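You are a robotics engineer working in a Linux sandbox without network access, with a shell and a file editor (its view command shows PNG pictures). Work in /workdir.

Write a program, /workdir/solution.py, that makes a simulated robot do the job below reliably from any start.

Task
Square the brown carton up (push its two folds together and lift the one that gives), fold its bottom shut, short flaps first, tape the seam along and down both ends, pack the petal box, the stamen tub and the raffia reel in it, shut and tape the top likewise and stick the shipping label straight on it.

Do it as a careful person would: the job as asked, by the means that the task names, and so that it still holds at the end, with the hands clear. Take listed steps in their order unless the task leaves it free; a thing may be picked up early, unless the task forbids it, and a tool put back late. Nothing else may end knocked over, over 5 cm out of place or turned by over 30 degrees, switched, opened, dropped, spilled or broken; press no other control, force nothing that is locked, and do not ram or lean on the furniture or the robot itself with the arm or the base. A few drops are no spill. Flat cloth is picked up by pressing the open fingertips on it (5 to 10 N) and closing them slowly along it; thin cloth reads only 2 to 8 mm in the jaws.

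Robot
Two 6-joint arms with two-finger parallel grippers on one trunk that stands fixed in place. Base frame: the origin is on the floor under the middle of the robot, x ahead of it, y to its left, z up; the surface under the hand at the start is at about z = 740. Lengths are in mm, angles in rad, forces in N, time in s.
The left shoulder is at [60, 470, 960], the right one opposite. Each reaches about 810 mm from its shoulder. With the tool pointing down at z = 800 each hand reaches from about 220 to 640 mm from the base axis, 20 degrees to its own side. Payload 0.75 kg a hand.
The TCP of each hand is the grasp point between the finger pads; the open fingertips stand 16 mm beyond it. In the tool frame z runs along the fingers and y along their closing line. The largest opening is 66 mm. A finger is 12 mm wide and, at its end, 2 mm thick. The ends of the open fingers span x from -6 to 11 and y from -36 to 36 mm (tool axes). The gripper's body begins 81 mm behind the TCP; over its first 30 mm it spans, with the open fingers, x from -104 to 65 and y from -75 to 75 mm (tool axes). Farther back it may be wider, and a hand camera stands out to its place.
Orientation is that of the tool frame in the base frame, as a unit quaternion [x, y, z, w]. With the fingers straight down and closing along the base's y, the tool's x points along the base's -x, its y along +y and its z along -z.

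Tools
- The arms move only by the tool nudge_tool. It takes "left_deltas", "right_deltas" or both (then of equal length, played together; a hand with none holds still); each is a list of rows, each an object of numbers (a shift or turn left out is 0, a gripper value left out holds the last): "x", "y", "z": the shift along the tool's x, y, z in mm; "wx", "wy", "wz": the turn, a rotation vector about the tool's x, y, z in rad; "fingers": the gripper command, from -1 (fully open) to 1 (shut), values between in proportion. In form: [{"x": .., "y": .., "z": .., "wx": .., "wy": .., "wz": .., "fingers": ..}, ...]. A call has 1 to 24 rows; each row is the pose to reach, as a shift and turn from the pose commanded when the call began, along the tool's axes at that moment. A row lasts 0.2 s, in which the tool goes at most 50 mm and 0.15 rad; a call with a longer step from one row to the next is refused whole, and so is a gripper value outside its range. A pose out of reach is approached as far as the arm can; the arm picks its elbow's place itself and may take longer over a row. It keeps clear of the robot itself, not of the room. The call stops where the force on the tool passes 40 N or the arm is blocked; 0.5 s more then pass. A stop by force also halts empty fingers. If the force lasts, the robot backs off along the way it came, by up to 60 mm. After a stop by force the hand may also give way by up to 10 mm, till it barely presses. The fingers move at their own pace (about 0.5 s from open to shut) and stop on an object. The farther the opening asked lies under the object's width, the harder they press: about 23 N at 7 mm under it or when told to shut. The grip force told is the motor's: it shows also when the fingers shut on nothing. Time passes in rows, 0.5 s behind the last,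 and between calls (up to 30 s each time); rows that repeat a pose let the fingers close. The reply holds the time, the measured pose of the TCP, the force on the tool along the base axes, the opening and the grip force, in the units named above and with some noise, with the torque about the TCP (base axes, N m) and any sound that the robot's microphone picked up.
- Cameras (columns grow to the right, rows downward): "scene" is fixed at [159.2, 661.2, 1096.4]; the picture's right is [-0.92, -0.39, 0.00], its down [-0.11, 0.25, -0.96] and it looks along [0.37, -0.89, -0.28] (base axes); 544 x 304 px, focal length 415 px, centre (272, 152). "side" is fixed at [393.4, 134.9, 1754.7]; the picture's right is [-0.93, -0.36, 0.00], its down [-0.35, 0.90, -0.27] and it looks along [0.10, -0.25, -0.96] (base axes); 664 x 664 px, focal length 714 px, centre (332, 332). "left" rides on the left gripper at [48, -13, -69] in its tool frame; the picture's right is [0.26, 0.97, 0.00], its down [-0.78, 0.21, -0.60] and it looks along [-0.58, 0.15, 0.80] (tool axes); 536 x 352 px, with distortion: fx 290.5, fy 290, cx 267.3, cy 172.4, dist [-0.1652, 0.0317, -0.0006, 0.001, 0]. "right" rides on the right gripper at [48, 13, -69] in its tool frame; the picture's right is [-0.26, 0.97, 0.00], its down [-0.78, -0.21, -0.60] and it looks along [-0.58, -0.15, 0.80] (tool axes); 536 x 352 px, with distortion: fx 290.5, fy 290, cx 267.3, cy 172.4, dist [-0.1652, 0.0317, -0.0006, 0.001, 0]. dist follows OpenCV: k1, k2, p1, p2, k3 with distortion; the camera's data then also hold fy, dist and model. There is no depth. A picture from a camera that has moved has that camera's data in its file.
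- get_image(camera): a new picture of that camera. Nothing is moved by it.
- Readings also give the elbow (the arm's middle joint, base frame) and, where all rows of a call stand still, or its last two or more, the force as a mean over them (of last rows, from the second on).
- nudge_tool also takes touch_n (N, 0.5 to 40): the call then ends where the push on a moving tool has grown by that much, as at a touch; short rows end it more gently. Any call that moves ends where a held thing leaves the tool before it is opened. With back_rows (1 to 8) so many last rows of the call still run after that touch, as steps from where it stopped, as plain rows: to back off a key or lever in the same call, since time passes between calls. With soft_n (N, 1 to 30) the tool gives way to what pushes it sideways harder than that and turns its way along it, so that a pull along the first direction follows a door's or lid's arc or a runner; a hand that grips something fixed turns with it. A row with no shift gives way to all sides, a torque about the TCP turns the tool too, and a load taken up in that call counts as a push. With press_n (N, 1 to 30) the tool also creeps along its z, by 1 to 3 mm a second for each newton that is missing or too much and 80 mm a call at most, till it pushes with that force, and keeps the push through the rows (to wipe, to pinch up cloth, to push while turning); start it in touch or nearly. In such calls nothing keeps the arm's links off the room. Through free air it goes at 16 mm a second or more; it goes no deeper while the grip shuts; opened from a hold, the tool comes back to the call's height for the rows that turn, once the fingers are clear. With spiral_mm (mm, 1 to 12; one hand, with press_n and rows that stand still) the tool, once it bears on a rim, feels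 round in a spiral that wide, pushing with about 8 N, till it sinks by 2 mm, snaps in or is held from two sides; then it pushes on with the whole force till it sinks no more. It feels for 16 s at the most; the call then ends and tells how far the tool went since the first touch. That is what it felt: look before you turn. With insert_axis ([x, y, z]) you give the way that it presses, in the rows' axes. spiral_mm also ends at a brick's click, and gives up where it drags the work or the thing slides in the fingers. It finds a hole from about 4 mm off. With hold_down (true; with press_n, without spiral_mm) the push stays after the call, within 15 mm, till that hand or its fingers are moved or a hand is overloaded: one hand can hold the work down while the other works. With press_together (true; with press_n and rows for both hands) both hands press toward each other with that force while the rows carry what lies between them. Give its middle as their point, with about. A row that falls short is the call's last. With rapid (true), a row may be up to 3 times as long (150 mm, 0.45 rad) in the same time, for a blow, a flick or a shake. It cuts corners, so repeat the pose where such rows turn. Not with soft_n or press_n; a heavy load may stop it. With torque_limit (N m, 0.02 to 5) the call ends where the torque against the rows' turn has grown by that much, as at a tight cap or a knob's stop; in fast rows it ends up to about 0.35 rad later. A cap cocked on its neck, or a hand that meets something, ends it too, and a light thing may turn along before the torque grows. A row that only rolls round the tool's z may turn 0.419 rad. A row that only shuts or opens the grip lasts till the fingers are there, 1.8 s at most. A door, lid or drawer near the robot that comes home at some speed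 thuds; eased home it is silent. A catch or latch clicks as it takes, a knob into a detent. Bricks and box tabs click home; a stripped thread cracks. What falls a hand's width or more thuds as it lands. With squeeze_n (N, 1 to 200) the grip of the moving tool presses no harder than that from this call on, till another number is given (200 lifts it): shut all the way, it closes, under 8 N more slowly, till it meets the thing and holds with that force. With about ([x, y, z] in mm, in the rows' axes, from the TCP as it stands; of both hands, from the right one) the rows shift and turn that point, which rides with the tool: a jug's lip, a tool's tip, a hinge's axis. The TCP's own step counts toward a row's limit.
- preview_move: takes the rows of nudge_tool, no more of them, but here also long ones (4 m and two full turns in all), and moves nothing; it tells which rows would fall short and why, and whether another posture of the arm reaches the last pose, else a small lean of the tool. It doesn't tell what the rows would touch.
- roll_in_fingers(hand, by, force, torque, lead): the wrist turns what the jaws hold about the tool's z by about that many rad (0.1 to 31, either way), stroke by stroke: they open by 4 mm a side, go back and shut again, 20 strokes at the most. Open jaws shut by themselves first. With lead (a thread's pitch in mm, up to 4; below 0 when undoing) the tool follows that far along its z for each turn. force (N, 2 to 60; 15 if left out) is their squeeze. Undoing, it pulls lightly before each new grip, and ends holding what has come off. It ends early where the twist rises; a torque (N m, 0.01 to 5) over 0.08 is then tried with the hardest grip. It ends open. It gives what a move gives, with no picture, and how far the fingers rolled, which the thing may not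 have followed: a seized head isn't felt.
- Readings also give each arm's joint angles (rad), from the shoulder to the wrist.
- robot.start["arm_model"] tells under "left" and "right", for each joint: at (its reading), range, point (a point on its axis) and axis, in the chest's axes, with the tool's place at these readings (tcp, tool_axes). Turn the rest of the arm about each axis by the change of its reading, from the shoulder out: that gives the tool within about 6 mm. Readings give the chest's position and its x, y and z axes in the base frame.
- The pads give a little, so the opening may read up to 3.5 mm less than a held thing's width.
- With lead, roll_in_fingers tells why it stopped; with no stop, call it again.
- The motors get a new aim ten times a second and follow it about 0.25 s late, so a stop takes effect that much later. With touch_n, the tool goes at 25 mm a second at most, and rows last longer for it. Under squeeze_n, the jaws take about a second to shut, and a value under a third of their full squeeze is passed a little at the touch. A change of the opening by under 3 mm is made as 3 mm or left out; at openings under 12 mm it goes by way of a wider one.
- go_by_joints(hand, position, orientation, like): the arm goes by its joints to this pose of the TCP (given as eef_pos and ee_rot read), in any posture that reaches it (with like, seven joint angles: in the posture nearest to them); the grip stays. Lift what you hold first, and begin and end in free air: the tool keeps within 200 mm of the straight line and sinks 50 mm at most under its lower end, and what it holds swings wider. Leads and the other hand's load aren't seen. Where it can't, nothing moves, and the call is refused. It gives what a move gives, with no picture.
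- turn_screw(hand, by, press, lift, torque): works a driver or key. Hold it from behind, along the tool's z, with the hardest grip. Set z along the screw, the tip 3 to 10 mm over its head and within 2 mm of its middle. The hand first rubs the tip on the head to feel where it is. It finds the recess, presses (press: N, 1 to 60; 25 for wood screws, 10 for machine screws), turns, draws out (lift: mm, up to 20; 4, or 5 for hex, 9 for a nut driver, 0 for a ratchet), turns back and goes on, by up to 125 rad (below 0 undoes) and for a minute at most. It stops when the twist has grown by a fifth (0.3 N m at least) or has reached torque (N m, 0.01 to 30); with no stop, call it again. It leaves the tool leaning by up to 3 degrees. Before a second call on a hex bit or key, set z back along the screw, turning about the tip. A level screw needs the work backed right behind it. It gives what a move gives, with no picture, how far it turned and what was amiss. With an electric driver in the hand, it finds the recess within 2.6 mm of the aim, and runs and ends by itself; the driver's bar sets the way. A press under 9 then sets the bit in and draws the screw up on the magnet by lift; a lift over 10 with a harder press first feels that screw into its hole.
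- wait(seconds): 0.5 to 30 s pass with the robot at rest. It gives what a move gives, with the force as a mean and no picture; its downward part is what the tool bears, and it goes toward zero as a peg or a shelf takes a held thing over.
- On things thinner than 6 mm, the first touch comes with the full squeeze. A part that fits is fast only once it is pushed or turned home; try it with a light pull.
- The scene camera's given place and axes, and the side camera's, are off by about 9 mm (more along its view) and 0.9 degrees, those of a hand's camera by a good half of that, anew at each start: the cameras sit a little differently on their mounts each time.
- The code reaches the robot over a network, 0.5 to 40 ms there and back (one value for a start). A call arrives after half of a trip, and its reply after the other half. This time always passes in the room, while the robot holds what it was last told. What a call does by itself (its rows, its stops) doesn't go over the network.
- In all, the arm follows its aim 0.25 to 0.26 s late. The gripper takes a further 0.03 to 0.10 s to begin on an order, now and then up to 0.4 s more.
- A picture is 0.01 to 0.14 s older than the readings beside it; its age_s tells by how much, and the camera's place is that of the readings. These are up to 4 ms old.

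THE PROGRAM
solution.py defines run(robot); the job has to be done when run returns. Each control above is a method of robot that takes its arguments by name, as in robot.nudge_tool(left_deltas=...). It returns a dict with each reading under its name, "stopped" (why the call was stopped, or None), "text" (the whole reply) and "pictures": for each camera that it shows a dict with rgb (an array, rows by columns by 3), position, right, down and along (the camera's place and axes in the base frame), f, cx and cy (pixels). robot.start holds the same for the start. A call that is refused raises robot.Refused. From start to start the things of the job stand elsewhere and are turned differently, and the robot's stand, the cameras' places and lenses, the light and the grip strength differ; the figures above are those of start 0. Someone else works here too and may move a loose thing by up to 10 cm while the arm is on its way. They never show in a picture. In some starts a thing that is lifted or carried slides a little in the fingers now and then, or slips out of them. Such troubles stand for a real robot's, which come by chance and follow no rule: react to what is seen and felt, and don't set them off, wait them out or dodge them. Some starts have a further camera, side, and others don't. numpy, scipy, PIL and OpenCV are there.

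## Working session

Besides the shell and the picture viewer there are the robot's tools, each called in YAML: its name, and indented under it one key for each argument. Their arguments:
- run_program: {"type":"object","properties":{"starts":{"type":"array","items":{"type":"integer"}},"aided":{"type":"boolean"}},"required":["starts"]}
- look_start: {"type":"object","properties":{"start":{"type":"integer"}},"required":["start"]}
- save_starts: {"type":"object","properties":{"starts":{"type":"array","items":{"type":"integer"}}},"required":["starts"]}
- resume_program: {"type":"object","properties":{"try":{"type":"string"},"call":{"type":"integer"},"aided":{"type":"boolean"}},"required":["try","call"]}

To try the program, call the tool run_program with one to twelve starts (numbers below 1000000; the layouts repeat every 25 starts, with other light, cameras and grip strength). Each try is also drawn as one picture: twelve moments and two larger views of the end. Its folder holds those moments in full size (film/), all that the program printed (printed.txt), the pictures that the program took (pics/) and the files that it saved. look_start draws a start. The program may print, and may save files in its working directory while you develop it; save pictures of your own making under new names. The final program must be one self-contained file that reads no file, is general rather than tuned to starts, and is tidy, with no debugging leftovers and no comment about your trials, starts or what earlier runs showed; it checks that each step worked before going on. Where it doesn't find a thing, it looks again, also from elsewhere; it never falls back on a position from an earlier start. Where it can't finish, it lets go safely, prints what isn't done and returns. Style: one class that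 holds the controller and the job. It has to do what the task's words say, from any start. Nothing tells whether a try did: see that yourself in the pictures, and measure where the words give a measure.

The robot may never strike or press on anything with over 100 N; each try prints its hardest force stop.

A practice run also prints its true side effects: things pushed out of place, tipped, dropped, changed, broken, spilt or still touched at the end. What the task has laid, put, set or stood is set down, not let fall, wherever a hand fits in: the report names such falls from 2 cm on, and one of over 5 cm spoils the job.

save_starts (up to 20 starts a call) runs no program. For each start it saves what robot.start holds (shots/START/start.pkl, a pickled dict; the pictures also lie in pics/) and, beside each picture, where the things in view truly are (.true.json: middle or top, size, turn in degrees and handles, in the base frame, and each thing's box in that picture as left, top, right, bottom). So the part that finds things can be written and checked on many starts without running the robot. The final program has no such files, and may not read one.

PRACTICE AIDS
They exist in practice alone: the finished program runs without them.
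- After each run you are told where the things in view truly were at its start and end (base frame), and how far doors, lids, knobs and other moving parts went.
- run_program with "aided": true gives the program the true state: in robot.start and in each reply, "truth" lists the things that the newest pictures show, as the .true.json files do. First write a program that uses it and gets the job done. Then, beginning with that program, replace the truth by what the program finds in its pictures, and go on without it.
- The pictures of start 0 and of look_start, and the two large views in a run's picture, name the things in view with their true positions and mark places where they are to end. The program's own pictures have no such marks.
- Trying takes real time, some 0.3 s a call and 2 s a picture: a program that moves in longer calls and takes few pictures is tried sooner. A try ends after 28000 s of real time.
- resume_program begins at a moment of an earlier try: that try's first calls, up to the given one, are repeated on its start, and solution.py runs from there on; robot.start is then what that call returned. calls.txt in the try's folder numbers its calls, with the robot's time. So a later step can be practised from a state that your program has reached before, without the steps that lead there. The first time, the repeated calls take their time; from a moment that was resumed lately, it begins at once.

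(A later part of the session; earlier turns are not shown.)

```bash
cd /workdir; cat dev/job/a_geom.py dev/job/b_core.py
```

```text
"""Squares a flat carton, shuts and tapes its bottom, packs it, shuts and tapes its top and labels it."""
import itertools

import cv2
import numpy as np
from scipy.optimize import least_squares
from scipy.spatial.transform import Rotation

HANDS, OTHER = ('left', 'right'), {'left': 'right', 'right': 'left'}
OPEN, SHUT = -1.0, 1.0
TABLE = 740.0


# ---------------------------------------------------------------- geometry (mm, degrees)

def vec(*values):
    return np.array(values, float)


def unit(v):
    return np.asarray(v, float) / np.linalg.norm(v)


def sin(degrees):
    return np.sin(np.radians(degrees))


def cos(degrees):
    return np.cos(np.radians(degrees))


def wrap(degrees, period=360.0):
    return (degrees + period / 2) % period - period / 2


def heading(v):
    return np.degrees(np.arctan2(v[1], v[0]))


def rx(a):
    c, s = cos(a), sin(a)
    return np.array([[1, 0, 0], [0, c, -s], [0, s, c]])


def ry(a):
    c, s = cos(a), sin(a)
    return np.array([[c, 0, s], [0, 1, 0], [-s, 0, c]])


def rz(a):
    c, s = cos(a), sin(a)
    return np.array([[c, -s, 0], [s, c, 0], [0, 0, 1]])


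def rotvec(R):
    return Rotation.from_matrix(R).as_rotvec()


def rotmat(w):
    return Rotation.from_rotvec(w).as_matrix()


def frame(z, x):
    """The frame with this z axis whose x axis is nearest to x."""
    z = unit(z)
    x = unit(np.asarray(x, float) - z * np.dot(x, z))
    return np.column_stack([x, np.cross(z, x), z])


UP = vec(0, 0, 1)
DOWN = frame(-UP, [-1, 0, 0])


def by_tip(place, R, side=0.0):
    """The pose that has the fingers' end, `side` mm along their closing line, at a place."""
    return place - R @ vec(0, side, 16), R


def tool(azimuth, tilt, roll=0.0):
    """Fingers leaning from straight down toward an azimuth, camera underneath, then rolled."""
    return rz(azimuth) @ ry(-tilt) @ DOWN @ rz(roll)


def jaws(opening):
    """The gripper command for an opening."""
    return 1 - opening / 33


# ---------------------------------------------------------------- the arms (joint angles in rad)

SHOULDER = {'left': vec(60, 470, 960), 'right': vec(60, -470, 960)}
MIRROR = {'left': -1.0, 'right': 1.0}
UPPER_ARM, FOREARM, HAND_LENGTH = vec(59.55, 0, 300), 300.0, 199.7
REACH = 585.0
LOWEST = vec(-3.054, -1.815, 0.035, -3.054, -1.8326, -3.054)
HIGHEST = vec(3.054, 1.2217, 3.1067, 3.054, 2.199, 3.054)
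FRICTION_BAND = vec(4, 16, 8, 2, 3, 1.5) * 1e-3
STIFFNESS = vec(165, 320, 350, 90, 170, 15) * 1e3
SAG_PER_TORQUE = vec(0, 3.6, 1.9, 15, 13, 0) * 1e-6
FLANGE = ry(90)
CAMERA_PLACE = {'left': vec(48, -13, -69), 'right': vec(48, 13, -69)}
CAMERA_AXES = {'left': frame([-0.5767, 0.1545, 0.8022], [0.2588, 0.9659, 0]),
               'right': frame([-0.5767, -0.1545, 0.8022], [-0.2588, 0.9659, 0])}


def chain(hand, q):
    """The TCP, the tool's axes, and a point and the direction of each joint's axis."""
    m, a = MIRROR[hand], np.degrees(q)
    waist = rz(m * a[0])
    upper = waist @ ry(a[1])
    fore = upper @ ry(a[2] - 90)
    rolled = fore @ rx(m * a[3])
    R = rolled @ ry(a[4]) @ rx(m * a[5]) @ FLANGE
    shoulder = SHOULDER[hand]
    elbow = shoulder + upper @ UPPER_ARM
    wrist = elbow + FOREARM * fore[:, 0]
    points = np.array([shoulder, shoulder, elbow, wrist, wrist, wrist])
    axes = np.array([m * UP, waist[:, 1], waist[:, 1], m * fore[:, 0], rolled[:, 1], m * R[:, 2]])
    return wrist + HAND_LENGTH * R[:, 2], R, points, axes


def forward(hand, q):
    return chain(hand, q)[:2]


def inverse(hand, p, R, near):
    """The joint angles for a pose in the wrist posture nearest to `near`; None if the arm is too short."""
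    m, d = MIRROR[hand], p - HAND_LENGTH * R[:, 2] - SHOULDER[hand]
    reach, upper = np.linalg.norm(d), np.linalg.norm(UPPER_ARM)
    if not 50 < reach < upper + FOREARM:
        return None
    waist, rise = np.arctan2(d[1], d[0]), np.arctan2(d[2], np.hypot(d[0], d[1]))
    at_shoulder = np.arccos((upper ** 2 + reach ** 2 - FOREARM ** 2) / (2 * upper * reach))
    at_wrist = np.arccos((FOREARM ** 2 + reach ** 2 - upper ** 2) / (2 * FOREARM * reach))
    shoulder = np.pi / 2 - rise - at_shoulder - np.arctan2(UPPER_ARM[0], UPPER_ARM[2])
    pitch = at_wrist - rise
    M = (rz(np.degrees(waist)) @ ry(np.degrees(pitch))).T @ R @ FLANGE.T
    postures = [vec(m * waist, shoulder, pitch + np.pi / 2 - shoulder, m * np.arctan2(s * M[1, 0], -s * M[2, 0]),
                    s * np.arccos(np.clip(M[0, 0], -1, 1)), m * np.arctan2(s * M[0, 1], s * M[0, 2])) for s in (1, -1)]
    return min(postures, key=lambda q: np.abs(q - near).sum())


def droop(hand, q, push):
    """How far the soft joints rest from their command under the arm's weight while the TCP exerts `push`."""
    p, R, points, axes = chain(hand, q)
    shoulder, elbow, wrist = points[1:4]
    weights = [(7.8, (shoulder + elbow) / 2, 2), (7.4, (elbow + wrist) / 2, 3), (7.8, wrist + 90 * R[:, 2], 6)]
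    own = sum((np.cross(at - points, -weight * UP) * axes).sum(1) * (np.arange(6) < joints)
              for weight, at, joints in weights)
    return own * SAG_PER_TORQUE - (np.cross(p - points, push) * axes).sum(1) / STIFFNESS


# ---------------------------------------------------------------- the things, as lists of convex solids

LENGTH, WIDTH, CARD = 240.0, 170.0, 3.7
FLAP, SLOT = 86.0, 3.3
HINGE = (50.7, 47.0)
SIDE, END = (WIDTH + CARD) / 2, (LENGTH + CARD) / 2
CUBE = np.array([[x, y, z] for x in (-.5, .5) for y in (-.5, .5) for z in (-.5, .5)])


def carton_plates(corner, flaps):
    """The carton's plates about its middle: long walls along x, the tube along z, `corner` degrees between the walls.

    `flaps` holds how far the flaps are folded in, at the +z end and then the -z end, for the sides -y, +x, +y, -x.
    """
    long, short = vec(LENGTH, 0, 0), WIDTH * vec(cos(corner), sin(corner), 0)
    plates = []
    for side, (edge, middle) in enumerate([(long, -short / 2), (short, long / 2), (-long, short / 2), (-short, -long / 2)]):
        along = unit(edge)
        out, hinge = vec(along[1], -along[0], 0), HINGE[side % 2]
        middle = middle + out * CARD / 2
        plates.append(middle + CUBE @ np.array([edge, CARD * out, 2 * hinge * UP]))
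        for end, angle in ((1, flaps[side]), (-1, flaps[4 + side])):
            way, normal = end * cos(angle) * UP - sin(angle) * out, end * sin(angle) * UP + cos(angle) * out
            plates.append(middle + end * hinge * UP + FLAP / 2 * way
                          + CUBE @ np.array([edge - 2 * SLOT * along, CARD * normal, FLAP * way]))
    return np.array(plates)


def lying_pose(x, y, yaw, corner):
    """The middle and axes of the tube lying on a long wall, given that wall's middle; +z is the carton's bottom."""
    axes = rz(yaw) @ np.array([[0, 0, -1], [-1, 0, 0], [0, 1, 0]])
    return vec(x, y, TABLE + CARD) + axes @ vec(cos(corner), sin(corner), 0) * WIDTH / 2, axes


def lying_solids(lying):
    middle, axes = lying_pose(*lying)
    return middle + carton_plates(lying[3], np.zeros(8)) @ axes.T


def drum(x, y, radius, low, high):
    return np.array([[x + radius * cos(a), y + radius * sin(a), z] for a in range(0, 360, 15) for z in (low, high)])


def block(low, high):
    """A box with as many vertices as a drum."""
    return np.tile(np.add(low, high) / 2 + CUBE * np.subtract(high, low), (6, 1))


def placed(solids, x, y, yaw):
    return vec(x, y, TABLE) + np.asarray(solids) @ rz(yaw).T


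# ---------------------------------------------------------------- pictures

FOCAL, CANVAS, BLOOM, CELL = 290.0, (620, 400), 0.6, 4.0
CENTRE, GRID = vec(*CANVAS) / 2, np.mgrid[:CANVAS[0]:4, :CANVAS[1]:4].T
FINGERS = ([(0, 108), (222, 102), (228, 140), (100, 400), (0, 400)], [(388, 158), (425, 152), (620, 255), (620, 400), (420, 400)])


def project(camera, points):
    place, axes = camera
    local = (points - place) @ axes
    return CENTRE + FOCAL * local[..., :2] / np.maximum(local[..., 2:], 15.0)


def unproject(camera, pixels, height):
    """Where the rays through these pixels meet a level plane."""
    place, axes = camera
    pixels = np.asarray(pixels, float)
    rays = np.concatenate([(pixels - CENTRE) / FOCAL, np.ones_like(pixels[..., :1])], -1) @ axes.T
    return place + rays * (height - place[2]) / np.minimum(rays[..., 2:], -1e-3)


def sample(image, pixels):
    grid = pixels.astype(np.float32).reshape(len(pixels), -1, 2)
    return cv2.remap(image, grid[..., 0], grid[..., 1], cv2.INTER_LINEAR).reshape(pixels.shape[:-1])


def silhouette(camera, solids, shrink=4):
    cover = np.zeros((CANVAS[1] // shrink, CANVAS[0] // shrink), np.uint8)
    for pixels in np.round(project(camera, solids) * 16 / shrink).astype(np.int32):
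        cv2.fillConvexPoly(cover, cv2.convexHull(pixels), 1, shift=4)
    return cover > 0


def outline(camera, solids, spacing=7.0):
    """Points on the solids' joint outline: two vertex numbers, the share between them, and the outward normal."""
    corners = project(camera, solids).astype(np.float32)
    cover, marks = np.zeros(CANVAS[::-1], np.uint8), []
    for k, pixels in enumerate(corners):
        hull = cv2.convexHull(pixels, returnPoints=False)[:, 0]
        cv2.fillConvexPoly(cover, np.round(pixels[hull] * 16).astype(np.int32), 1, shift=4)
        for i, j in zip(hull, np.roll(hull, -1)):
            step = pixels[j] - pixels[i]
            count = min(int(np.hypot(*step) / spacing + 0.6), 80)
            if count:
                normal = vec(step[1], -step[0]) / np.hypot(*step)
                marks += [(k * len(pixels) + i, k * len(pixels) + j, (n + 0.5) / count, *normal) for n in range(count)]
    marks = np.array(marks).reshape(-1, 5)
    if not len(marks):
        return marks
    beyond = locate(camera, solids, marks) + 2.0 * marks[:, 3:]
    return marks[sample(cover.astype(np.float32), beyond[:, None])[:, 0] < 0.5]


def locate(camera, solids, marks):
    vertices, share = solids.reshape(-1, 3), marks[:, 2:3]
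    return project(camera, (1 - share) * vertices[marks[:, 0].astype(int)] + share * vertices[marks[:, 1].astype(int)])


def find_edges(inside, clear, pixels, normals, reach):
    """How far along each normal the nearest step out of `inside` lies; nan where there is none in clear view."""
    steps = np.arange(-reach - 4, reach + 5)
    line = pixels[:, None] + steps[:, None] * normals[:, None]
    level, usable = sample(inside, line), sample(clear, line) > 0.99
    n = 2 * reach + 1
    before, after = level[:, 4:n + 4], level[:, 5:n + 5]
    found = ((before >= 0.5) & (after < 0.5) & (level[:, 2:n + 2] > 0.6) & (level[:, 7:n + 7] < 0.4)
             & usable[:, 2:n + 2] & usable[:, 5:n + 5] & usable[:, 8:n + 8])
    offsets = np.where(found, steps[4:n + 4] + (before - 0.5) / np.maximum(before - after, 1e-3) - BLOOM, np.inf)
    nearest = offsets[np.arange(len(pixels)), np.abs(offsets).argmin(1)]
    return np.where(np.isfinite(nearest), nearest, np.nan)


# ---------------------------------------------------------------- the controller and the job

# Joint offsets, shoulder shift, camera shift and camera turn: how far each may be off.
ERROR_SPREAD = np.r_[vec(25, 10, 10, 60, 50, 50) * 1e-3, [10.0] * 3, [5.0] * 3, [0.009] * 3]
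# Camera places and spins that show those errors best.
SURVEY = {'right': [(420, -210, 1060, 10), (210, -160, 1060, 20), (230, -210, 1100, -80), (500, -500, 1050, -110),
                    (270, -420, 1040, -100), (260, -480, 1020, 90), (350, -30, 1050, -170), (530, -160, 1060, 180)],
          'left': [(220, -20, 1030, -30), (350, -70, 1060, 170), (500, 180, 1030, -110), (220, 60, 1020, 20),
                   (210, 60, 1090, 50), (470, 30, 1050, 60), (540, 140, 1080, 150), (250, 190, 1270, 120)]}
PARK = {'left': vec(300, 330, 1110), 'right': vec(300, -540, 1110)}
USUAL = vec(0, 0, 1, 0, 1, 0)
SEAM, TURNED = -20.0, 65.0
PLATFORM = np.array([(0, 0, 0, 185, 600, 0, TABLE + 95)])
FOLD_REACH = 670.0
LONG_FLAP, SHORT_FLAP = {'right': 4, 'left': 6}, {1: 5, -1: 7}
# In the frame of the lying tape gun: from the table under its roll, x toward the roller.
GUN_GRIP, ROLLER, ROLLER_RADIUS, GUN_WEIGHT = vec(-92, -27.3, 27), vec(98, -61, 31), 11.5, 4.5
GUN = np.array([drum(0, 0, 53, 7, 54), block((-198, -37, 16), (-62, -17.5, 46)),
                block((-1, -59, 7), (1, 59, 54)) @ rz(29).T + (65, -17, 0), drum(*ROLLER[:2], ROLLER_RADIUS, 7, 54)])
GUN_IN_HAND = frame([-cos(55), 0, -sin(55)], [-sin(55), 0, cos(55)])
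# Each thing's colour, its solids, and the upright prism round it: half length, half width, rounding and height.
THINGS = {'raffia reel': ('card', np.array([drum(0, 0, 24, 0, 3), drum(0, 0, 19, 3, 48), drum(0, 0, 24, 48, 51)]), (0, 0, 24, 51)),
          'stamen tub': ('white', np.array([drum(0, 0, 26.5, 0, 58)]), (0, 0, 26.5, 58)),
          'petal box': ('pink', np.array([block((-60, -26, 0), (60, 26, 40))]), (60, 26, 0, 40)),
          'label': ('white', np.array([block((-57, -38, 74.5), (57, 38, 75.5))]), (57, 38, 0, 75)),
          'tape gun': ('gun', GUN, (0, 0, 53, 54))}
GOODS = ('raffia reel', 'stamen tub', 'petal box')
# Where each of the goods goes: along the seam, across it, and the right hand's azimuth and tilts.
SLOTS = {'raffia reel': (75, 33, 48, (33,)), 'stamen tub': (74, -33, -42, (34,)), 'petal box': (-22, 0, 0, (8, 16, 0))}
GRIP_HEIGHT = {'raffia reel': 39.0, 'stamen tub': 41.0, 'petal box': 28.0}
LABEL_PLACE = vec(-15, 42, CARD / 2)
LEFT_TILTS = (15, 30, 0, 45, -20)
SCANS = {'left': [(-60, 170), (-60, 370), (80, 370), (80, 190)], 'right': [(0, -330), (0, -480), (110, -400)]}
HAND_BALLS = np.array([(x, side * y, z, radius) for side in (-1, 1) for x, y, z, radius in (
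    (2, 35, 10, 7), (0, 38, -10, 9), (-2, 43, -35, 14), (-4, 48, -60, 19), (-2, 56, -92, 24), (-2, 20, -92, 24), (47, 13, -80, 25))]
    + [(-45, 0, -103, 26), (-82, 0, -103, 28), (0, 0, -130, 34), (0, 0, -170, 34), (0, 0, -205, 34)], float)
BOX_VIEWS = {'left': [vec(-150, 190, 360), vec(10, 320, 270)], 'right': [vec(-140, -130, 370), vec(30, -300, 280)]}


class CartonPacker:
    """Holds the arms' controller, the vision and the steps of the job."""

    def __init__(self, robot):
        self.robot = robot
        self.reading = dict(robot.start)
        self.error = {hand: np.zeros(15) for hand in HANDS}
        self.slack = {hand: np.zeros(6) for hand in HANDS}
        self.push = {hand: np.zeros(3) for hand in HANDS}
        self.grip = {hand: OPEN for hand in HANDS}
        self.table_tone = {hand: vec(-0.07, 0.0) for hand in HANDS}
        self.joints, self.aim, self.command, self.pinch, self.things = {}, {}, {}, {}, {}
        self.loose, self.box, self.gun_home, self.clear_height, self.edge = list(GOODS), None, None, 1030.0, 0.0
        self.anchor(*HANDS)

    # ------------------------------------------------------------ moving

    def call(self, name, **arguments):
        reply = getattr(self.robot, name)(**arguments)
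        self.reading.update(reply)
        return reply

    def read_joints(self, hand):
        return np.delete(np.asarray(self.reading[hand + '_joint angles'], float), 2)

< truncated lines 341-474 >
...p(jumps.items(), states)} for k in range(1, parts + 1)]
        return rows[1:]

    def move(self, left=None, right=None, step=35.0, turn=7.0, **options):
        """Moves one or both hands through waypoints."""
        ways = {hand: way if isinstance(way, list) else [way] for hand, way in zip(HANDS, (left, right)) if way is not None}
        rows = self.rows(ways, step, turn)
        for first in range(0, len(rows), 24):
            part, deltas = rows[first:first + 24], {}
            for hand in ways:
                p0, R0 = self.command[hand]
                deltas[hand + '_deltas'] = [
                    dict(zip(('x', 'y', 'z', 'wx', 'wy', 'wz', 'fingers'), map(float, (
                        *(row[hand]['command'][0] - p0) @ R0, *rotvec(R0.T @ row[hand]['command'][1]), row[hand]['grip']))))
                    for row in part]
            reply = self.call('nudge_tool', **deltas, **options)
            for hand in ways:
                for key, value in part[-1][hand].items():
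                    getattr(self, key)[hand] = value
            self.check_stop(reply, *ways)

    def check_stop(self, reply, *hands):
        if reply['stopped'] or 'out of reach' in reply['text']:
            for hand in hands:
                self.slack[hand], self.push[hand] = np.zeros(6), np.zeros(3)
            self.anchor(*hands)
            raise RuntimeError('an arm was stopped on its way')

    def both(self, way, **options):
        self.move(**{hand: [poses[hand] for poses in way] for hand in HANDS}, **options)

    def set_grip(self, hand, grip):
        if grip != self.grip[hand]:
            self.move(**{hand: [(None, None, grip)] * 3})

    def settle(self, within, **goals):
        """Moves through free air and makes up for what the soft joints fall short by."""
        self.move(**goals, step=10)
        for _ in range(4):
            self.anchor(*goals)
            if all(np.linalg.norm(self.aim[hand][0] - goal[0]) < within for hand, goal in goals.items()):
                return
            self.move(**goals, step=10)

    def back_off(self, hand, distance, grip=None, rise=0.0):
        """Lets go and draws the hand back along its fingers, then up."""
        self.push[hand] = np.zeros(3)
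        p, R = self.aim[hand]
        p = p - distance * R[:, 2]
        self.move(**{hand: [(None, None, grip)] * (0 if grip is None else 3) + [(p, R), self.within_reach(hand, p + rise * UP, R)]}, step=20)
        self.anchor(hand)

    # ------------------------------------------------------------ seeing

    def view(self, hand):
        """A picture of a hand's camera, freed of distortion, as brightness and two colour ratios."""
        picture = self.call('get_image', camera=hand)['pictures'][hand]
        lens = np.array([[picture['f'], 0, picture['cx']], [0, picture['fy'], picture['cy']], [0, 0, 1]])
        ideal = np.array([[FOCAL, 0, CENTRE[0]], [0, FOCAL, CENTRE[1]], [0, 0, 1]])
        grid = cv2.initUndistortRectifyMap(lens, np.asarray(picture['dist']), None, ideal, CANVAS, cv2.CV_32FC1)
        rgb = cv2.remap(cv2.GaussianBlur(picture['rgb'].astype(np.float32), (0, 0), 0.7), *grid, cv2.INTER_LINEAR)
        free = np.ones(CANVAS[::-1], np.float32)
        for wedge in FINGERS:
            cv2.fillPoly(free, [np.array(wedge, np.int32)], 0)
        free = free[:, ::int(-MIRROR[hand])] * (cv2.remap(np.ones(picture['rgb'].shape[:2], np.float32), *grid, cv2.INTER_LINEAR) > 0.99)
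        light, logs = rgb.mean(2), np.log(rgb + 4)
        q = self.read_joints(hand)
        p, R = forward(hand, q)
        axes = np.column_stack([picture['right'], picture['down'], picture['along']])
        return dict(hand=hand, joints=q, mount=((picture['position'] - p) @ R, R.T @ axes), light=light,
                    tone=logs[..., ::2] - logs[..., 1:2], free=free)

    def camera(self, view, error=None):
        """The true place and axes of the camera that took a view."""
        error = self.error[view['hand']] if error is None else error
        p, R = forward(view['hand'], view['joints'] + error[:6])
        return p + error[6:9] + R @ (view['mount'][0] + error[9:12]), R @ view['mount'][1] @ rotmat(error[12:15])

    def aim_camera(self, hand, place, target, spin):
        """The tool pose that has the camera at a place with the target in the gap between the fingers."""
        R = frame(target - place, [-sin(spin), cos(spin), 0]) @ rx(-10) @ CAMERA_AXES[hand].T
        return place - R @ CAMERA_PLACE[hand], R

    def look_from(self, hand, place, target):
        """Takes a view from a place, with the hand spun as little as its reach allows."""
        for nearer, spin in itertools.product(range(0, 300, 30), sorted(range(-90, 91, 15), key=abs)):
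            at = place + nearer * unit(SHOULDER[hand] - place)
            pose = self.aim_camera(hand, at, target, heading(place - SHOULDER[hand]) + spin)
            if self.ease(hand, [pose], USUAL) > 0.1:
                break
        self.set_grip(hand, OPEN)
        self.travel(hand, *pose)
        self.call('wait', seconds=0.5)
        return self.view(hand)

    def learn_table_tone(self, views):
        """Takes the table's colour as the reference for a camera, which cancels its colour cast."""
        hand, tones = views[0]['hand'], []
        for view in views:
            x, y, _ = np.moveaxis(unproject(self.camera(view), GRID, TABLE), -1, 0)
            tone, light = view['tone'][::4, ::4], view['light'][::4, ::4]
            tones.append(tone[(view['free'][::4, ::4] > 0) & (light > 45) & (light < 140) & (x > 380) & (x < 680)
                              & (y > -650) & (y < 400) & (np.abs(tone - (-0.07, 0)).max(2) < 0.18)])
        self.table_tone[hand] = np.median(np.concatenate(tones), 0)

    def shows(self, view, colour):
        """Per pixel, from 0 to 1, how much it has the colour of a thing."""
        red, blue = np.moveaxis(view['tone'] - self.table_tone[view['hand']], -1, 0)
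        card = np.clip(np.minimum((red - blue) / 0.66, -blue / 0.3), 0, 1)
        if colour == 'table':
            return (np.hypot(red, blue) < 0.08).astype(np.float32)
        if colour in ('card', 'gun'):
            return (card if colour == 'card' else np.clip(red - blue - 0.35, 0, 1)).astype(np.float32)
        table = (np.hypot(red, blue) < 0.05) & (view['light'] > 35) & (view['light'] < 160) & (view['free'] > 0)
        bright = view['light'] / (np.median(view['light'][table]) if table.any() else 90) - 1.2
        pale, pink = np.clip(np.minimum(bright, 2 - 2.5 * card), 0, 1), np.clip(np.minimum(red + blue - 0.07, red - 0.07) / 0.12, 0, 1)
        return (np.maximum(pink, 0.75 * pale) if colour == 'pink' else pale * (1 - pink)).astype(np.float32)

    def clear(self, view, colour):
        """The pixels that are free of the fingers and light enough to tell a colour by."""
        return view['free'] * (view['light'] > (8 if colour == 'gun' else 30))

    def on_floor(self, camera, pixels):
        """Which pixels look past the table's near edge at the floor, which has the colour of card."""
        return unproject(camera, pixels, TABLE)[..., 0] < self.edge

    def fit(self, views, colour, scene, guess, spread, reaches):
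        """Fits the outline of a model to the views; `scene(x)` gives its solids and the cameras.

        Returns the parameters, their uncertainty, and how many outline points lie on an edge and how many don't.
        """
        guess, spread, size = np.asarray(guess, float), np.asarray(spread, float), len(guess)
        maps, x = [(self.shows(view, colour), self.clear(view, colour)) for view in views], np.zeros(size)
        for reach in reaches:
            solids, cameras = scene(guess + x * spread)
            sights, misses, in_view = [], [], 0
            for camera, (inside, clear) in zip(cameras, maps):
                marks = outline(camera, solids)
                if len(marks):
                    pixels = locate(camera, solids, marks)
                    offsets = find_edges(inside, clear, pixels, marks[:, 3:], reach)
                    beyond = pixels + 4 * marks[:, 3:]
                    in_view += np.sum((sample(clear, beyond[:, None])[:, 0] > 0.99) & (np.isfinite(offsets) | ~self.on_floor(camera, beyond)))
                    marks = marks[np.isfinite(offsets)]
                    misses += list(offsets[np.isfinite(offsets)])
                sights.append(marks)

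            def across(at):
                solids, cameras = scene(guess + at * spread)
                return np.concatenate([(locate(camera, solids, marks) * marks[:, 3:]).sum(1) for camera, marks in zip(cameras, sights)])

            here, misses, change = across(x), np.array(misses), np.zeros(size)
            slope = np.column_stack([(across(x + 0.01 * e) - here) / 0.01 for e in np.eye(size)])
            for scale in (0.6, 0.4, 0.3, 0.2, 0.2):
                weight = 0.5 / (1 + ((misses - slope @ change) / max(scale * reach, 0.8)) ** 2) ** 2 / max(reach / 6, 1)
                normal = slope.T * weight @ slope + np.eye(size)
                change = np.linalg.solve(normal, slope.T * weight @ misses - x)
            x = x + change
        hits = int(np.sum(np.abs(misses - slope @ change) < 2.5))
        return guess + x * spread, np.sqrt(np.diag(np.linalg.inv(normal))) * spread, hits, max(in_view - hits, 0)

    def measure(self, views, colour, model, guesses, spread):
        """Slides and turns a model till it covers the colour best, then fits its outline; None if it doesn't match."""
        cameras = [self.camera(view) for view in views]
        evidence = [((2 * self.shows(view, colour) - 1) * self.clear(view, colour))[::4, ::4] for view in views]
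        for seen, camera in zip(evidence, cameras):
            seen[self.on_floor(camera, GRID) & (seen > 0)] = 0

        def cover(x):
            solids = model(x)
            return sum(seen[silhouette(camera, solids)].sum() for seen, camera in zip(evidence, cameras))

        def climb(x):
            for strides in np.multiply.outer((1.5, 0.7, 0.3), np.diag(spread)[:3]):
                for _ in range(8):
                    x, before = max([x, *(x + strides), *(x - strides)], key=cover), x
                    if x is before:
                        break
            return x

        guesses = np.array(guesses, float, ndmin=2)
        fits = [self.fit(views, colour, lambda at: (model(at), cameras), x, spread, (25, 18, 12, 8, 5, 4))
                for x in (max(map(climb, guesses), key=cover), max(guesses, key=cover))]
        x, doubt, hits, misses = max(fits, key=lambda fit: fit[2] - fit[3] / 2)
        log('  seen', colour, x, doubt, hits, misses)
        return x if hits > 0.6 * misses and hits > 15 else None

    def plan_view(self, views, colour, height):
        """The views laid onto a level plane: a grid of places, and the colour's share there (nan where unseen)."""
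        grid = np.stack([*np.meshgrid(np.arange(150, 800, CELL), np.arange(-800, 600, CELL), indexing='ij')], -1)
        points = np.concatenate([grid, np.full_like(grid[..., :1], height)], -1)
        total, count = 0, 0
        for view in views:
            pixels = project(self.camera(view), points)
            seen = sample(self.clear(view, colour), pixels) > 0.99
            total, count = total + seen * sample(self.shows(view, colour), pixels), count + seen
        return grid, np.where(count > 0, total / np.maximum(count, 1), np.nan)

    def spot(self, views, colour, solids, height, yaws, where):
        """The place and turn, among those `where` allows, at which a shape has its colour with none round it, and how well."""
        grid, share = self.plan_view(views, colour, TABLE + height)
        evidence, best = np.nan_to_num(2 * share - 1).astype(np.float32), (-np.inf,)
        reach = int(np.hypot(solids[..., 0], solids[..., 1]).max() / CELL) + 8
        for yaw in yaws:
            inside = np.zeros((2 * reach + 1,) * 2, np.uint8)
            for corners in np.round(16 * ((solids @ rz(yaw).T)[..., 1::-1] / CELL + reach)).astype(np.int32):
                cv2.fillConvexPoly(inside, cv2.convexHull(corners), 1, shift=4)
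            ring = cv2.dilate(inside, cv2.getStructuringElement(cv2.MORPH_ELLIPSE, (11, 11))) - inside
            score = cv2.filter2D(evidence, -1, (inside / inside.sum() - ring / ring.sum()).astype(np.float32) / 2, borderType=cv2.BORDER_CONSTANT)
            score[~where(*np.moveaxis(grid, -1, 0))] = -np.inf
            if score.max() > best[0]:
                best = score.max(), np.r_[grid.reshape(-1, 2)[score.argmax()], yaw]
        return best[::-1]

    def spot_flat_carton(self, views):
        half = vec(HINGE[0] + FLAP, (LENGTH + WIDTH) / 2, 0)
        (x, y, yaw), _ = self.spot(views, 'card', block(-half, half)[None], 10, range(-45, 46, 5), lambda x, y: x > 330)
        return vec(x, y, yaw) + rz(yaw)[:, 1] * WIDTH / 2

    def calibrate(self):
        """Finds the flat carton and, from many views of it, each arm's joint offsets and camera mount."""
        self.park('left')
        views = []
        for place in (vec(250, -150, 1200), vec(250, -350, 1200)):
            self.travel('right', *self.aim_camera('right', place, vec(480, place[1], TABLE), 0))
            views.append(self.view('right'))
        self.learn_table_tone(views)
        rough = self.spot_flat_carton(views)
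        middle, _ = lying_pose(*rough, 2)
        for hand, stations in SURVEY.items():
            for *place, spin in stations:
                pose = self.aim_camera(hand, vec(*place), middle, spin)
                if self.ease(hand, [pose], USUAL) > 0.05:
                    self.travel(hand, *pose)
                    self.call('wait', seconds=0.5)
                    views.append(self.view(hand))
            self.park(hand)
            self.learn_table_tone([view for view in views if view['hand'] == hand])
        self.learn_errors(views, rough)
        self.find_edge(views)

    def find_edge(self, views):
        """Finds the table's near edge, which runs along y."""
        grid, share = self.plan_view(views, 'table', TABLE)
        table = np.nan_to_num(share[:75, 75:275]).mean(1)
        self.edge = grid[4 + np.convolve(table, [1, 1, 1, 1, -1, -1, -1, -1], 'valid').argmax(), 0, 0]
        log('edge', self.edge)

    def learn_errors(self, views, rough):
        def scene(x):
            errors = dict(zip(HANDS, (x[:15], x[15:30])))
            return lying_solids((*x[30:], 2)), [self.camera(view, errors[view['hand']]) for view in views]

        x, doubt, hits, misses = self.fit(views, 'card', scene, np.r_[np.zeros(30), rough], np.r_[ERROR_SPREAD, ERROR_SPREAD, 50, 50, 10],
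                                          (50, 50, 35, 25, 16, 10, 6, 4, 3, 3))
        self.error = dict(zip(HANDS, (x[:15], x[15:30])))
        self.anchor(*HANDS)
        self.lying = np.r_[x[30:], 2.0]
        log('calibrated', self.lying, hits, misses)
        if hits < misses:
            raise RuntimeError('the flat carton is not to be found')
```

```bash
cd /workdir; sed -n 62,205p dev/job/b_core.py
```

```text
        return reply

    def read_joints(self, hand):
        return np.delete(np.asarray(self.reading[hand + '_joint angles'], float), 2)

    def place_of(self, hand, q):
        p, R = forward(hand, q)
        return p + self.error[hand][6:9], R

    def pose(self, hand):
        """Where the tool truly is."""
        return self.place_of(hand, self.read_joints(hand) + self.error[hand][:6])

    def force(self, hand):
        return np.asarray(self.reading[hand + '_wrist_force'], float)

    def opening(self, hand):
        return self.reading[hand + '_gripper_width']

    def heard(self, sound):
        return any(line.startswith('heard') and sound in line for line in self.reading['text'].splitlines())

    def solve(self, hand, p, R, near=None, margin=0.01):
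        """The true joint angles for a pose; None if it is out of reach."""
        q = inverse(hand, p - self.error[hand][6:9], R, self.joints[hand] if near is None else near)
        if q is not None:
            read = q - self.error[hand][:6]
            if (read > LOWEST + margin).all() and (read < HIGHEST - margin).all():
                return q
        return None

    def ease(self, hand, poses, near):
        """How far (rad) a way through poses keeps from the joints' limits, a straight wrist and the robot's own body."""
        least, q = np.inf, near
        for (p0, R0, *_), (p1, R1, *_) in zip(poses, poses[1:] or poses):
            for share in np.linspace(0, 1, 6):
                p, R = p0 + share * (p1 - p0), R0 @ rotmat(share * rotvec(R0.T @ R1))
                before, q = q, self.solve(hand, p, R, q)
                if q is None or (least < np.inf and np.abs(q - before).max() > 1.5):
                    return -1.0
                wrist = p - HAND_LENGTH * R[:, 2]
                least = min(least, (q - LOWEST).min(), (HIGHEST - q).min(), abs(q[4]), q[2] - 0.35,
                            max(wrist[0] - 50, abs(wrist[1]) - 100) / 150)
        return least

    def easiest(self, hand, ways, enough=0.4):
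        """The first of several ways that the arm follows with ease, else the best, and the posture to begin it in."""
        best = (0.0, None, None)
        for way in ways:
            for near in (USUAL, USUAL * vec(1, 1, 1, 1, -1, 1) + vec(0, 0, 0, 1, 0, -1), USUAL * vec(1, 1, 1, 1, -1, 1) - vec(0, 0, 0, 1, 0, -1)):
                ease = min(self.ease(hand, way, near), enough)
                if ease > best[0]:
                    best = ease, way, self.solve(hand, *way[0][:2], near)
                if ease == enough:
                    return best[1:]
        if best[1] is None:
            raise RuntimeError(f'a place is out of the {hand} arm\'s reach')
        return best[1:]

    def order(self, hand, q, slack):
        """The joint command under which the arm comes to rest at the true angles q."""
        asked = q - self.error[hand][:6] + FRICTION_BAND * slack - droop(hand, q, self.push[hand])
        return np.clip(asked, LOWEST + 0.003, HIGHEST - 0.003)

    def anchor(self, *hands):
        """Takes the measured pose of a hand in free air as its aim, which clears any drift."""
        for hand in hands:
            self.joints[hand] = self.read_joints(hand) + self.error[hand][:6]
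            self.aim[hand] = self.pose(hand)
            self.command[hand] = forward(hand, self.order(hand, self.joints[hand], self.slack[hand]))

    def travel(self, hand, p, R, near=USUAL):
        """Goes through free air by the joints."""
        q = self.solve(hand, p, R, near)
        if q is None:
            raise RuntimeError(f'a place is out of the {hand} arm\'s reach')
        slack = np.clip((q - self.joints[hand]) / 0.004, -1, 1)
        asked = self.order(hand, q, slack)
        place, axes = forward(hand, asked)
        reply = self.call('go_by_joints', hand=hand, position=place.tolist(), like=np.insert(asked, 2, 0).tolist(),
                          orientation=Rotation.from_matrix(axes).as_quat().tolist())
        self.joints[hand], self.aim[hand], self.command[hand], self.slack[hand] = q, (p, R), (place, axes), slack
        self.check_stop(reply, hand)

    def within_reach(self, hand, p, R):
        """A pose in free air, drawn toward the shoulder as far as it takes to keep the elbow bent."""
        out = p - HAND_LENGTH * R[:, 2] - SHOULDER[hand]
        excess = np.hypot(*out[:2]) - np.sqrt(max(REACH ** 2 - out[2] ** 2, 0))
        return p - max(excess, 0) * unit(out * (1, 1, 0)), R

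    def hover(self, hand, p, R, height):
        """Travels to a height over a pose."""
        self.travel(hand, *self.within_reach(hand, vec(*p[:2], height), R))

    def park(self, *hands):
        for hand in hands:
            self.travel(hand, PARK[hand], DOWN)

    def stations(self, hand, state, goal, count):
        """The states of one arm, row by row, on its way to a waypoint: joint angles, or (place, axes, grip)."""
        (p0, R0), q0 = state['aim'], state['joints']
        for k in range(1, count + 1):
            if isinstance(goal, np.ndarray):
                q, grip = q0 + (goal - q0) * k / count, state['grip']
                aim = self.place_of(hand, q)
            else:
                p, R, grip = goal
                aim = p0 + (p - p0) * k / count, R0 @ rotmat(rotvec(R0.T @ R) * k / count)
                q = self.solve(hand, *aim, state['joints'])
                if q is None:
                    raise RuntimeError(f'a place is out of the {hand} arm\'s reach')
            slack = np.clip(state['slack'] + (q - state['joints']) / 0.004, -1, 1)
            state = dict(aim=aim, joints=q, slack=slack, grip=grip, command=forward(hand, self.order(hand, q, slack)))
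            yield state

    def rows(self, ways, step, turn):
        """Cuts the hands' waypoints, which they pass together, into rows that the robot accepts."""
        rows = [{hand: {key: getattr(self, key)[hand] for key in ('aim', 'joints', 'slack', 'grip', 'command')} for hand in ways}]
        for index in range(max(map(len, ways.values()))):
            goals, count = {}, 1.0
            for hand, way in ways.items():
                state, goal = rows[-1][hand], way[index] if index < len(way) else ()
                if isinstance(goal, np.ndarray):
                    count = max(count, np.abs(goal - state['joints']).max() / 0.08 * 35 / step)
                else:
                    kept = (*state['aim'], state['grip'])
                    goal = [old if new is None else new for new, old in zip((*goal, None, None, None), kept)]
                    count = max(count, np.linalg.norm(goal[0] - kept[0]) / step,
                                np.degrees(np.linalg.norm(rotvec(kept[1].T @ goal[1]))) / turn)
                goals[hand] = goal
            count = int(np.ceil(count - 1e-9))
            for states in zip(*[self.stations(hand, rows[-1][hand], goals[hand], count) for hand in ways]):
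                last, jumps = rows[-1], {}
                for hand, state in zip(ways, states):
                    (p0, R0), (p1, R1) = last[hand]['command'], state['command']
                    jumps[hand] = p0, R0, p1 - p0, rotvec(R0.T @ R1)
                parts = 1 + int(max(max(np.linalg.norm(d) / 49, np.linalg.norm(w) / 0.148) for _, _, d, w in jumps.values()))
                rows += [{hand: {**state, 'command': (p + d * k / parts, R @ rotmat(w * k / parts))}
                          for (hand, (p, R, d, w)), state in zip(jumps.items(), states)} for k in range(1, parts + 1)]
        return rows[1:]

    def move(self, left=None, right=None, step=35.0, turn=7.0, **options):
        """Moves one or both hands through waypoints."""
        ways = {hand: way if isinstance(way, list) else [way] for hand, way in zip(HANDS, (left, right)) if way is not None}
```

```bash
cd /workdir; cat dev/job/c_goods.py dev/job/c_square.py
```

```text
    # ------------------------------------------------------------ finding and moving the loose things

    def sight(self, name, views, radius):
        """Measures a thing in the views, within a radius of where it was last seen; tells whether it is there."""
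        colour, solids, (length, _, _, height) = THINGS[name]
        last, label = self.things[name], self.things['label']

        def where(x, y):
            return (np.hypot(x - last[0], y - last[1]) < radius) & ((np.hypot(x - label[0], y - label[1]) > 50) | (name not in GOODS))

        yaws = range(-180, 180, 10) if name == 'tape gun' else range(-90, 90, 10) if length else [0]
        at, score = self.spot(views, colour, solids, height, yaws, where)
        log('  spot', name, at, round(score, 2))
        at = self.measure(views, colour, lambda at: placed(solids, *at), at, (6, 6, 5)) if score > 0.4 else None
        if at is not None:
            self.things[name] = at
        return at is not None

    def look_at(self, hand, x, y, side=0.0, height=320.0):
        target = vec(x, y, TABLE + 30)
        return self.look_from(hand, target + rz(heading(SHOULDER[hand] - target) + side) @ vec(110, 0, height), target)

    def scan(self, hand):
        """Views of the table on a hand's side of the carton."""
        x, y = self.middle
        return [self.look_at(hand, x + ahead, y + aside, 0, 400) for ahead, aside in SCANS[hand]]

    def find(self, hand, name):
        """Looks for a thing where it was last seen, then all over that side of the table."""
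        for sides in ((-40, 40), (0, 80), (-80, 20)):
            x, y, _ = placed(THINGS[name][1].mean((0, 1)), *self.things[name])
            if self.sight(name, [self.look_at(hand, x, y, side) for side in sides], 130):
                return
            self.sight(name, self.scan(hand), 500)
        raise RuntimeError(f'the {name} is not to be found')

    def prisms(self, without=None):
        """What stands about: rows of place, turn, half length, half width, rounding and top."""
        rows = [(*self.things[name], *THINGS[name][2][:3], TABLE + THINGS[name][2][3]) for name in self.loose if name != without]
        rows.append((*placed([14, 0, 0], *self.things['label'])[:2], self.things['label'][2], 72, 60, 0, TABLE + 76))
        if self.box is not None:
            rows.append((*self.box[:3], END + 4, SIDE + 4, 0, self.rim + FLAP * cos(self.box[4:].min())))
        return np.array([*rows, *PLATFORM, (0, 0, 0, 999, 999, 0, TABLE - 10)])

    @staticmethod
    def room(balls, prisms):
        """The least distance between balls (place and radius) and upright prisms."""
        x, y, yaw, length, width, rounding, top = prisms.T
        dx, dy = balls[:, :1] - x, balls[:, 1:2] - y
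        beyond = np.abs([dx * cos(yaw) + dy * sin(yaw), dy * cos(yaw) - dx * sin(yaw)]) - np.array([length, width])[:, None]
        return (np.hypot(np.maximum(np.hypot(*np.maximum(beyond, 0)) - rounding, 0), np.maximum(balls[:, 2:3] - top, 0)) - balls[:, 3:]).min()

    def arm_balls(self, hand, p, R, opening=66):
        """Balls that fill the hand and the near half of the forearm."""
        q, balls = self.solve(hand, p, R, USUAL), HAND_BALLS.copy()
        balls[:, 1] -= np.sign(balls[:, 1]) * (balls[:, 2] > -70) * (66 - opening) / 2
        balls[:, :3] = p + balls[:, :3] @ R.T
        if q is None:
            return balls
        elbow, wrist = chain(hand, q)[2][2:4]
        return np.r_[balls, [(*(wrist + share * (elbow - wrist)), 33) for share in (0.12, 0.25, 0.38, 0.5)]]

    def grip_way(self, hand, name, at, azimuth, tilt):
        """From high up, by a place where the camera sees a thing between the fingers, to the grip on it."""
        p, R = vec(*at[:2], TABLE + GRIP_HEIGHT[name]), tool(azimuth, tilt)
        before = p - 95 * R[:, 2]
        return [(vec(*(before + 35 * unit(SHOULDER[hand] - before))[:2], self.clear_height), R), (before, R), (p, R)]

    def best_grip(self, hand, name, at, tilts):
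        """How good (up to 1) the best grip on a thing at a place is for reach and room, and its azimuth and tilt."""
        prisms, best = self.prisms(name), (-np.inf, None, None)
        azimuths = at[2] + np.array([0, 180]) if THINGS[name][2][0] else heading(vec(*at[:2], 0) - SHOULDER[hand]) + np.arange(-120, 121, 20)
        for azimuth, tilt in itertools.product(sorted(azimuths, key=lambda a: abs(wrap(a - 40 * MIRROR[hand]))), tilts):
            way = self.grip_way(hand, name, at, azimuth, tilt)
            places = [a[0] + share * (b[0] - a[0]) for a, b in zip(way, way[1:]) for share in (0.35, 0.7, 1)]
            worth = min(self.ease(hand, way, USUAL) / 0.3, 1)
            if worth > best[0]:
                worth = min(worth, self.room(np.concatenate([self.arm_balls(hand, p, way[0][1]) for p in places]), prisms) / 20)
            if worth > best[0]:
                best = worth, azimuth, tilt
            if best[0] >= 1:
                break
        return best

    def holds(self, hand):
        return self.opening(hand) > 15

    def pick(self, hand, name, tilts):
        """Takes a thing after a last look at it and lifts it a little; returns the grip's azimuth and tilt, or None."""
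        worth, azimuth, tilt = self.best_grip(hand, name, self.things[name], tilts)
        log(' pick', hand, name, self.things[name], round(worth, 2), azimuth, tilt)
        if worth < 0:
            return None
        planned = self.things[name]
        way = self.grip_way(hand, name, planned, azimuth, tilt)
        self.set_grip(hand, OPEN)
        self.travel(hand, *way[0])
        self.move(**{hand: way[1]})
        self.settle(2, **{hand: way[1]})
        if self.sight(name, [self.view(hand)], 40) and np.linalg.norm((self.things[name] - planned)[:2]) < 15:
            azimuth += wrap(self.things[name][2] - azimuth, 180) * (THINGS[name][2][0] > 0)
            p, R = self.grip_way(hand, name, self.things[name], azimuth, tilt)[2]
            self.settle(1.5, **{hand: (p - 60 * R[:, 2], R)})
            self.move(**{hand: (p, R)}, step=12)
            self.set_grip(hand, SHUT)
            self.move(**{hand: (p + 25 * UP, R)}, step=10)
            self.probe()
            if self.holds(hand):
                return azimuth, tilt
        self.move(**{hand: [(None, None, OPEN)] * 3 + way[1::-1]})
        return None

    def set_down(self, hand, p, R):
        """Lowers what a hand holds to where it should rest and on till it does, and lets go."""
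        self.settle(2, **{hand: (p + 14 * UP, R)})
        self.lower(hand, 28)
        self.set_grip(hand, OPEN)

    @staticmethod
    def body(name, at):
        """Balls that cover the ground under one of the goods."""
        length, width, rounding, _ = THINGS[name][2]
        return np.c_[placed([[share * (length - width), 0, 20] for share in (-1, 0, 1)], *at), np.full(3, 1.3 * width + rounding)]

    def free_places(self, name, near):
        """Places on the table, nearest first, where a thing would stand well clear of the rest."""
        (x, y), length = self.middle, THINGS[name][2][0]
        places = itertools.product(np.arange(self.edge + 40, x + 60, 20), np.arange(-30, y + 520, 20), range(-90, 90, 30) if length else [0])
        for at in sorted(places, key=lambda at: np.hypot(*np.subtract(at[:2], near))):
            body = self.body(name, at)
            if (body[:, 0] - body[:, 3]).min() > self.edge + 10 and self.room(body, self.prisms(name)[:-1]) > 20:
                yield vec(*at)

    def plan_shift(self, name, near, worth):
        """How good the left hand's best way is to move a thing to a free place, the place, and the hand's tilt.

        `worth(place)` tells how well, up to 1, a place will do.
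        """
        grips = [(min(self.best_grip('left', name, self.things[name], [tilt])[0], 0.8), tilt) for tilt in LEFT_TILTS]
        best = (0.0, None, None)
        for at in self.free_places(name, near):
            most = worth(at)
            for good, tilt in grips:
                if min(good, most) > best[0]:
                    good = min(good, most, self.best_grip('left', name, at, [tilt])[0])
                    best = (good, at, tilt) if good > best[0] else best
            if best[0] >= max(grips)[0]:
                break
        return best

    def shift(self, name, at, tilt):
        """The left hand moves a thing to a place."""
        if self.pick('left', name, [tilt]) is None:
            return
        way = self.grip_way('left', name, at, self.best_grip('left', name, at, [tilt])[1], tilt)
        (start, axes), (p, R) = self.aim['left'], way[2]
        self.move(left=[(start + 70 * UP, axes), (p + 95 * UP, R), (p + 25 * UP, R)], step=25)
        if self.holds('left'):
            self.set_down('left', p, R)
            self.things[name] = at
            self.probe()
            self.move(left=way[1::-1])
        else:
            self.back_off('left', 0, OPEN, 130)

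    def survey(self):
        """Finds the things on either side of the carton and settles where it will be worked on."""
        x, y = self.middle = self.lying[:2]
        self.work = vec(max(self.edge + 100, 410), -135)
        self.things = {'label': vec(x + 110, y + 290, 0), 'tape gun': vec(x + 110, y - 400, 0),
                       **{name: vec(x - 30, y + 300, 0) for name in GOODS}}
        for hand, names in (('right', ['tape gun']), ('left', ['label', *GOODS])):
            views = self.scan(hand)
            for name in names:
                if not self.sight(name, views, 330):
                    self.find(hand, name)
            self.park(hand)
        self.flip_place = vec(self.work[0], np.clip(self.things['tape gun'][1] + 300, -200, -140))

    def leeway(self, name, at):
        """How far one of the goods at a place is from the ground that the carton and the hands need."""
        x, y, yaw, _ = lying = np.r_[self.squaring_place(), self.lying[2:]]
        ground = np.array([(*placed([0, -WIDTH / 2, 0], x, y, yaw)[:2], yaw, HINGE[0] + FLAP, (LENGTH + WIDTH) / 2, 25, 999),
                           (*self.work, 0, 0, 0, 170, 999), (*self.standing_place(), 0, 0, 0, 165, 999),
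                           (*self.flip_place + (-30, 150), 0, 45, 55, 0, 999)])
        prism = np.array([(*at, *THINGS[name][2][:3], TABLE + THINGS[name][2][3])])
        hand = np.concatenate([self.arm_balls('left', *self.folds(lying, 0, 2, 12, rise)['left'][:2], 0) for rise in (0, 30)])
        return min(self.room(self.body(name, at), ground), self.room(hand, prism) - 8)

    def clear_goods(self):
        """Moves aside those of the goods that are in the way."""
        for _ in range(6):
            plans = [(*self.plan_shift(name, self.things[name][:2], lambda at: self.leeway(name, at) / 15), name)
                     for name in GOODS if self.leeway(name, self.things[name]) < 0]
            good, at, tilt, name = max(plans, key=lambda plan: plan[0], default=(0, None, None, None))
            if good <= 0:
                break
            self.shift(name, at, tilt)
            self.find('left', name)
        self.park('left')

    # ------------------------------------------------------------ squaring the carton up

    def find_tube(self):
        """Measures the carton as it lies, flat or opened."""
        for _ in range(3):
            x, y, yaw, _ = self.lying
            middle, _ = lying_pose(x, y, yaw, 50)
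            views = [self.look_from('left', vec(280, middle[1] / 2 + 190, 1130), middle),
                     self.look_from('right', vec(270, middle[1] - 80, 1200), middle)]
            guesses = [(x, y, yaw, corner) for corner in (2, 25, 50, 72)] + [(*self.spot_flat_carton(views), 2)]
            lying = self.measure(views, 'card', lying_solids, guesses, (30, 30, 10, 15))
            if lying is not None:
                self.lying = lying
                return
            self.lying[:3] = guesses[-1][:3]
        raise RuntimeError('the carton is not to be found')

    def squaring_place(self):
        """The place nearest to the lying carton at which the left hand gets at its fold with ease."""
        x, y, yaw, _ = self.lying
        away = vec(x, y) + rz(yaw)[:2, 1] * LENGTH / 2 - SHOULDER['left'][:2]
        excess = np.linalg.norm(away) - FOLD_REACH
        return vec(x, y) - (excess + 15) * (excess > 0) * unit(away)

    def drag_carton(self, place):
        """The right hand's fingertips press on the flat carton and slide it to a place."""
        def at(xy, rise):
            return *by_tip(placed([0, -40, 2 * CARD + rise], *xy, self.lying[2]), tool(self.lying[2], 0)), OPEN

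        start = self.lying[:2]
        self.travel('right', *at(start, 120)[:2])
        self.settle(2, right=at(start, 25))
        self.push['right'] = -10 * UP
        self.move(right=at(start, 0), step=6)
        self.push['right'] = np.r_[6 * unit(place - start), -10]
        self.move(right=at(place, 0), step=8)
        self.back_off('right', 0, None, 120)

    def fold_pose(self, hand, place, yaw, lean, across):
        """Shut fingers with the back of one finger's end at a place, leaning toward the carton and along its fold."""
        push, ahead = MIRROR[hand] * rz(yaw)[:, 1], rz(yaw)[:, 0]
        z = unit(push * np.tan(np.radians(lean)) + ahead * np.tan(np.radians(across)) - UP)
        R = frame(z, np.cross(rz(yaw)[:, 1], z))
        return *by_tip(place + UP * 6 * abs(R[2, 0]) - 2 * push, R), SHUT

    def folds(self, lying, front, end, back=0.0, rise=0.0):
        """The poses that hold the folds while the long wall stands at `front` degrees and the short one at `end`."""
        x, y, yaw, _ = lying
        left = rz(yaw)[:, 1]
        fold = vec(x, y, TABLE) + left * LENGTH / 2
        across = next((a for a in range(0, 50, 5) if all(
            self.solve('left', *self.fold_pose('left', fold + UP * z - 15 * left, yaw, 30, a)[:2], USUAL, 0.1) is not None for z in (0, 190))), 50)
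        opened = min((front + end - 2) / 70, 1.0)
        ramps = 30 + 8 * opened, 24 + 11 * opened
        heights = LENGTH * sin(front) + 2.7 - 6 * min(front / 20, 1), WIDTH * sin(end) + 3 - 7 * opened
        runs = 0, LENGTH * cos(front) + WIDTH * cos(end)
        return {hand: self.fold_pose(hand, fold - left * run - MIRROR[hand] * left * (CARD * sin(angle) + back) + UP * (height + rise),
                                     yaw, ramp, across * (hand == 'left'))
                for hand, ramp, height, run, angle in zip(HANDS, ramps, heights, runs, (front, end))}

    def squeeze(self, left, right, down=0.0):
        """Has the hands push the folds together; the left fingertips also bear down on the table."""
        along = rz(self.lying[2])[:, 1]
        self.push = {'left': -left * along - down * UP, 'right': right * along}

    def break_open(self, rise):
        """Pushes the flat carton's folds together and lifts the right one; tells whether it gives."""
        force, spans = 0.0, []
        self.squeeze(0, 0, 6)
        self.move(**self.folds(self.lying, 0, 2, 2, rise))
        for end in (2, 2, 2, 2, 2, 4, 6, 8, 11, 14, 18, 22):
            felt = (self.force('left') - self.force('right')) @ rz(self.lying[2])[:, 1] / 2
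            before, force = force, np.clip(force + min(0.7 * (26 - 1.4 * max(end - 11, 0) - felt), 8), 0, 35)
            self.squeeze(min(before, force), force, 6)
            self.move(**self.folds(self.lying, 0, end, 0, rise), step=5)
            spans.append(np.linalg.norm(np.subtract(*[p + 16 * R[:, 2] for p, R in map(self.pose, HANDS)])))
            if spans[-1] < LENGTH + WIDTH * cos(end) - 15:
                break
        log(np.array(spans))
        return len(spans) == 12 and spans[-1] < spans[4] - 3

    def open_out(self, rise):
        """Opens the carton well past square, as its creases spring back, and lets it down again."""
        for hand, pose in self.folds(self.lying, 0, 2, 12, 170).items():
            self.travel(hand, *pose[:2])
        self.both([self.folds(self.lying, 0, 2, 12, 40), self.folds(self.lying, 0, 2, 10, 15)], step=20)
        self.settle(0.8, **self.folds(self.lying, 0, 2, 4, 2))
        if self.break_open(rise):
            for front, end, force in ((4, 24, 8), (12, 28, 5), (22, 34, 3), (30, 40, 2), (37, 48, 2), (43, 57, 2), (49, 63, 2), (54, 70, 2), (61, 78, 3)):
                self.squeeze(force, force)
                self.move(**self.folds(self.lying, front, end), step=12)
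            self.probe()
            way = [(50, 68, -3, -3), (40, 58, -4, -5), (28, 56, -5, -6), (15, 65, -5, -6), (4, 73, -4, -4), (1, 74, 25)]
        else:
            self.move(**self.folds(self.lying, 0, 4), step=8)
            way = [(0, 2, 15, 2)]
        self.squeeze(0, 0)
        for station in way:
            self.move(**self.folds(self.lying, *station), step=12)
            self.probe()
        self.move(**self.folds(self.lying, *way[-1][:2], 50, 130))
        self.anchor(*HANDS)

    def square(self):
        for rise in (0, 0, -1.5, 1.5, 0, -1.5, 1.5):
            place = self.squaring_place()
            if np.linalg.norm(place - self.lying[:2]) > 1:
                self.drag_carton(place)
            else:
                self.open_out(rise)
            self.find_tube()
            if self.lying[3] > 40:
                return
        raise RuntimeError('the carton does not open')

    def probe(self):
        pass
```

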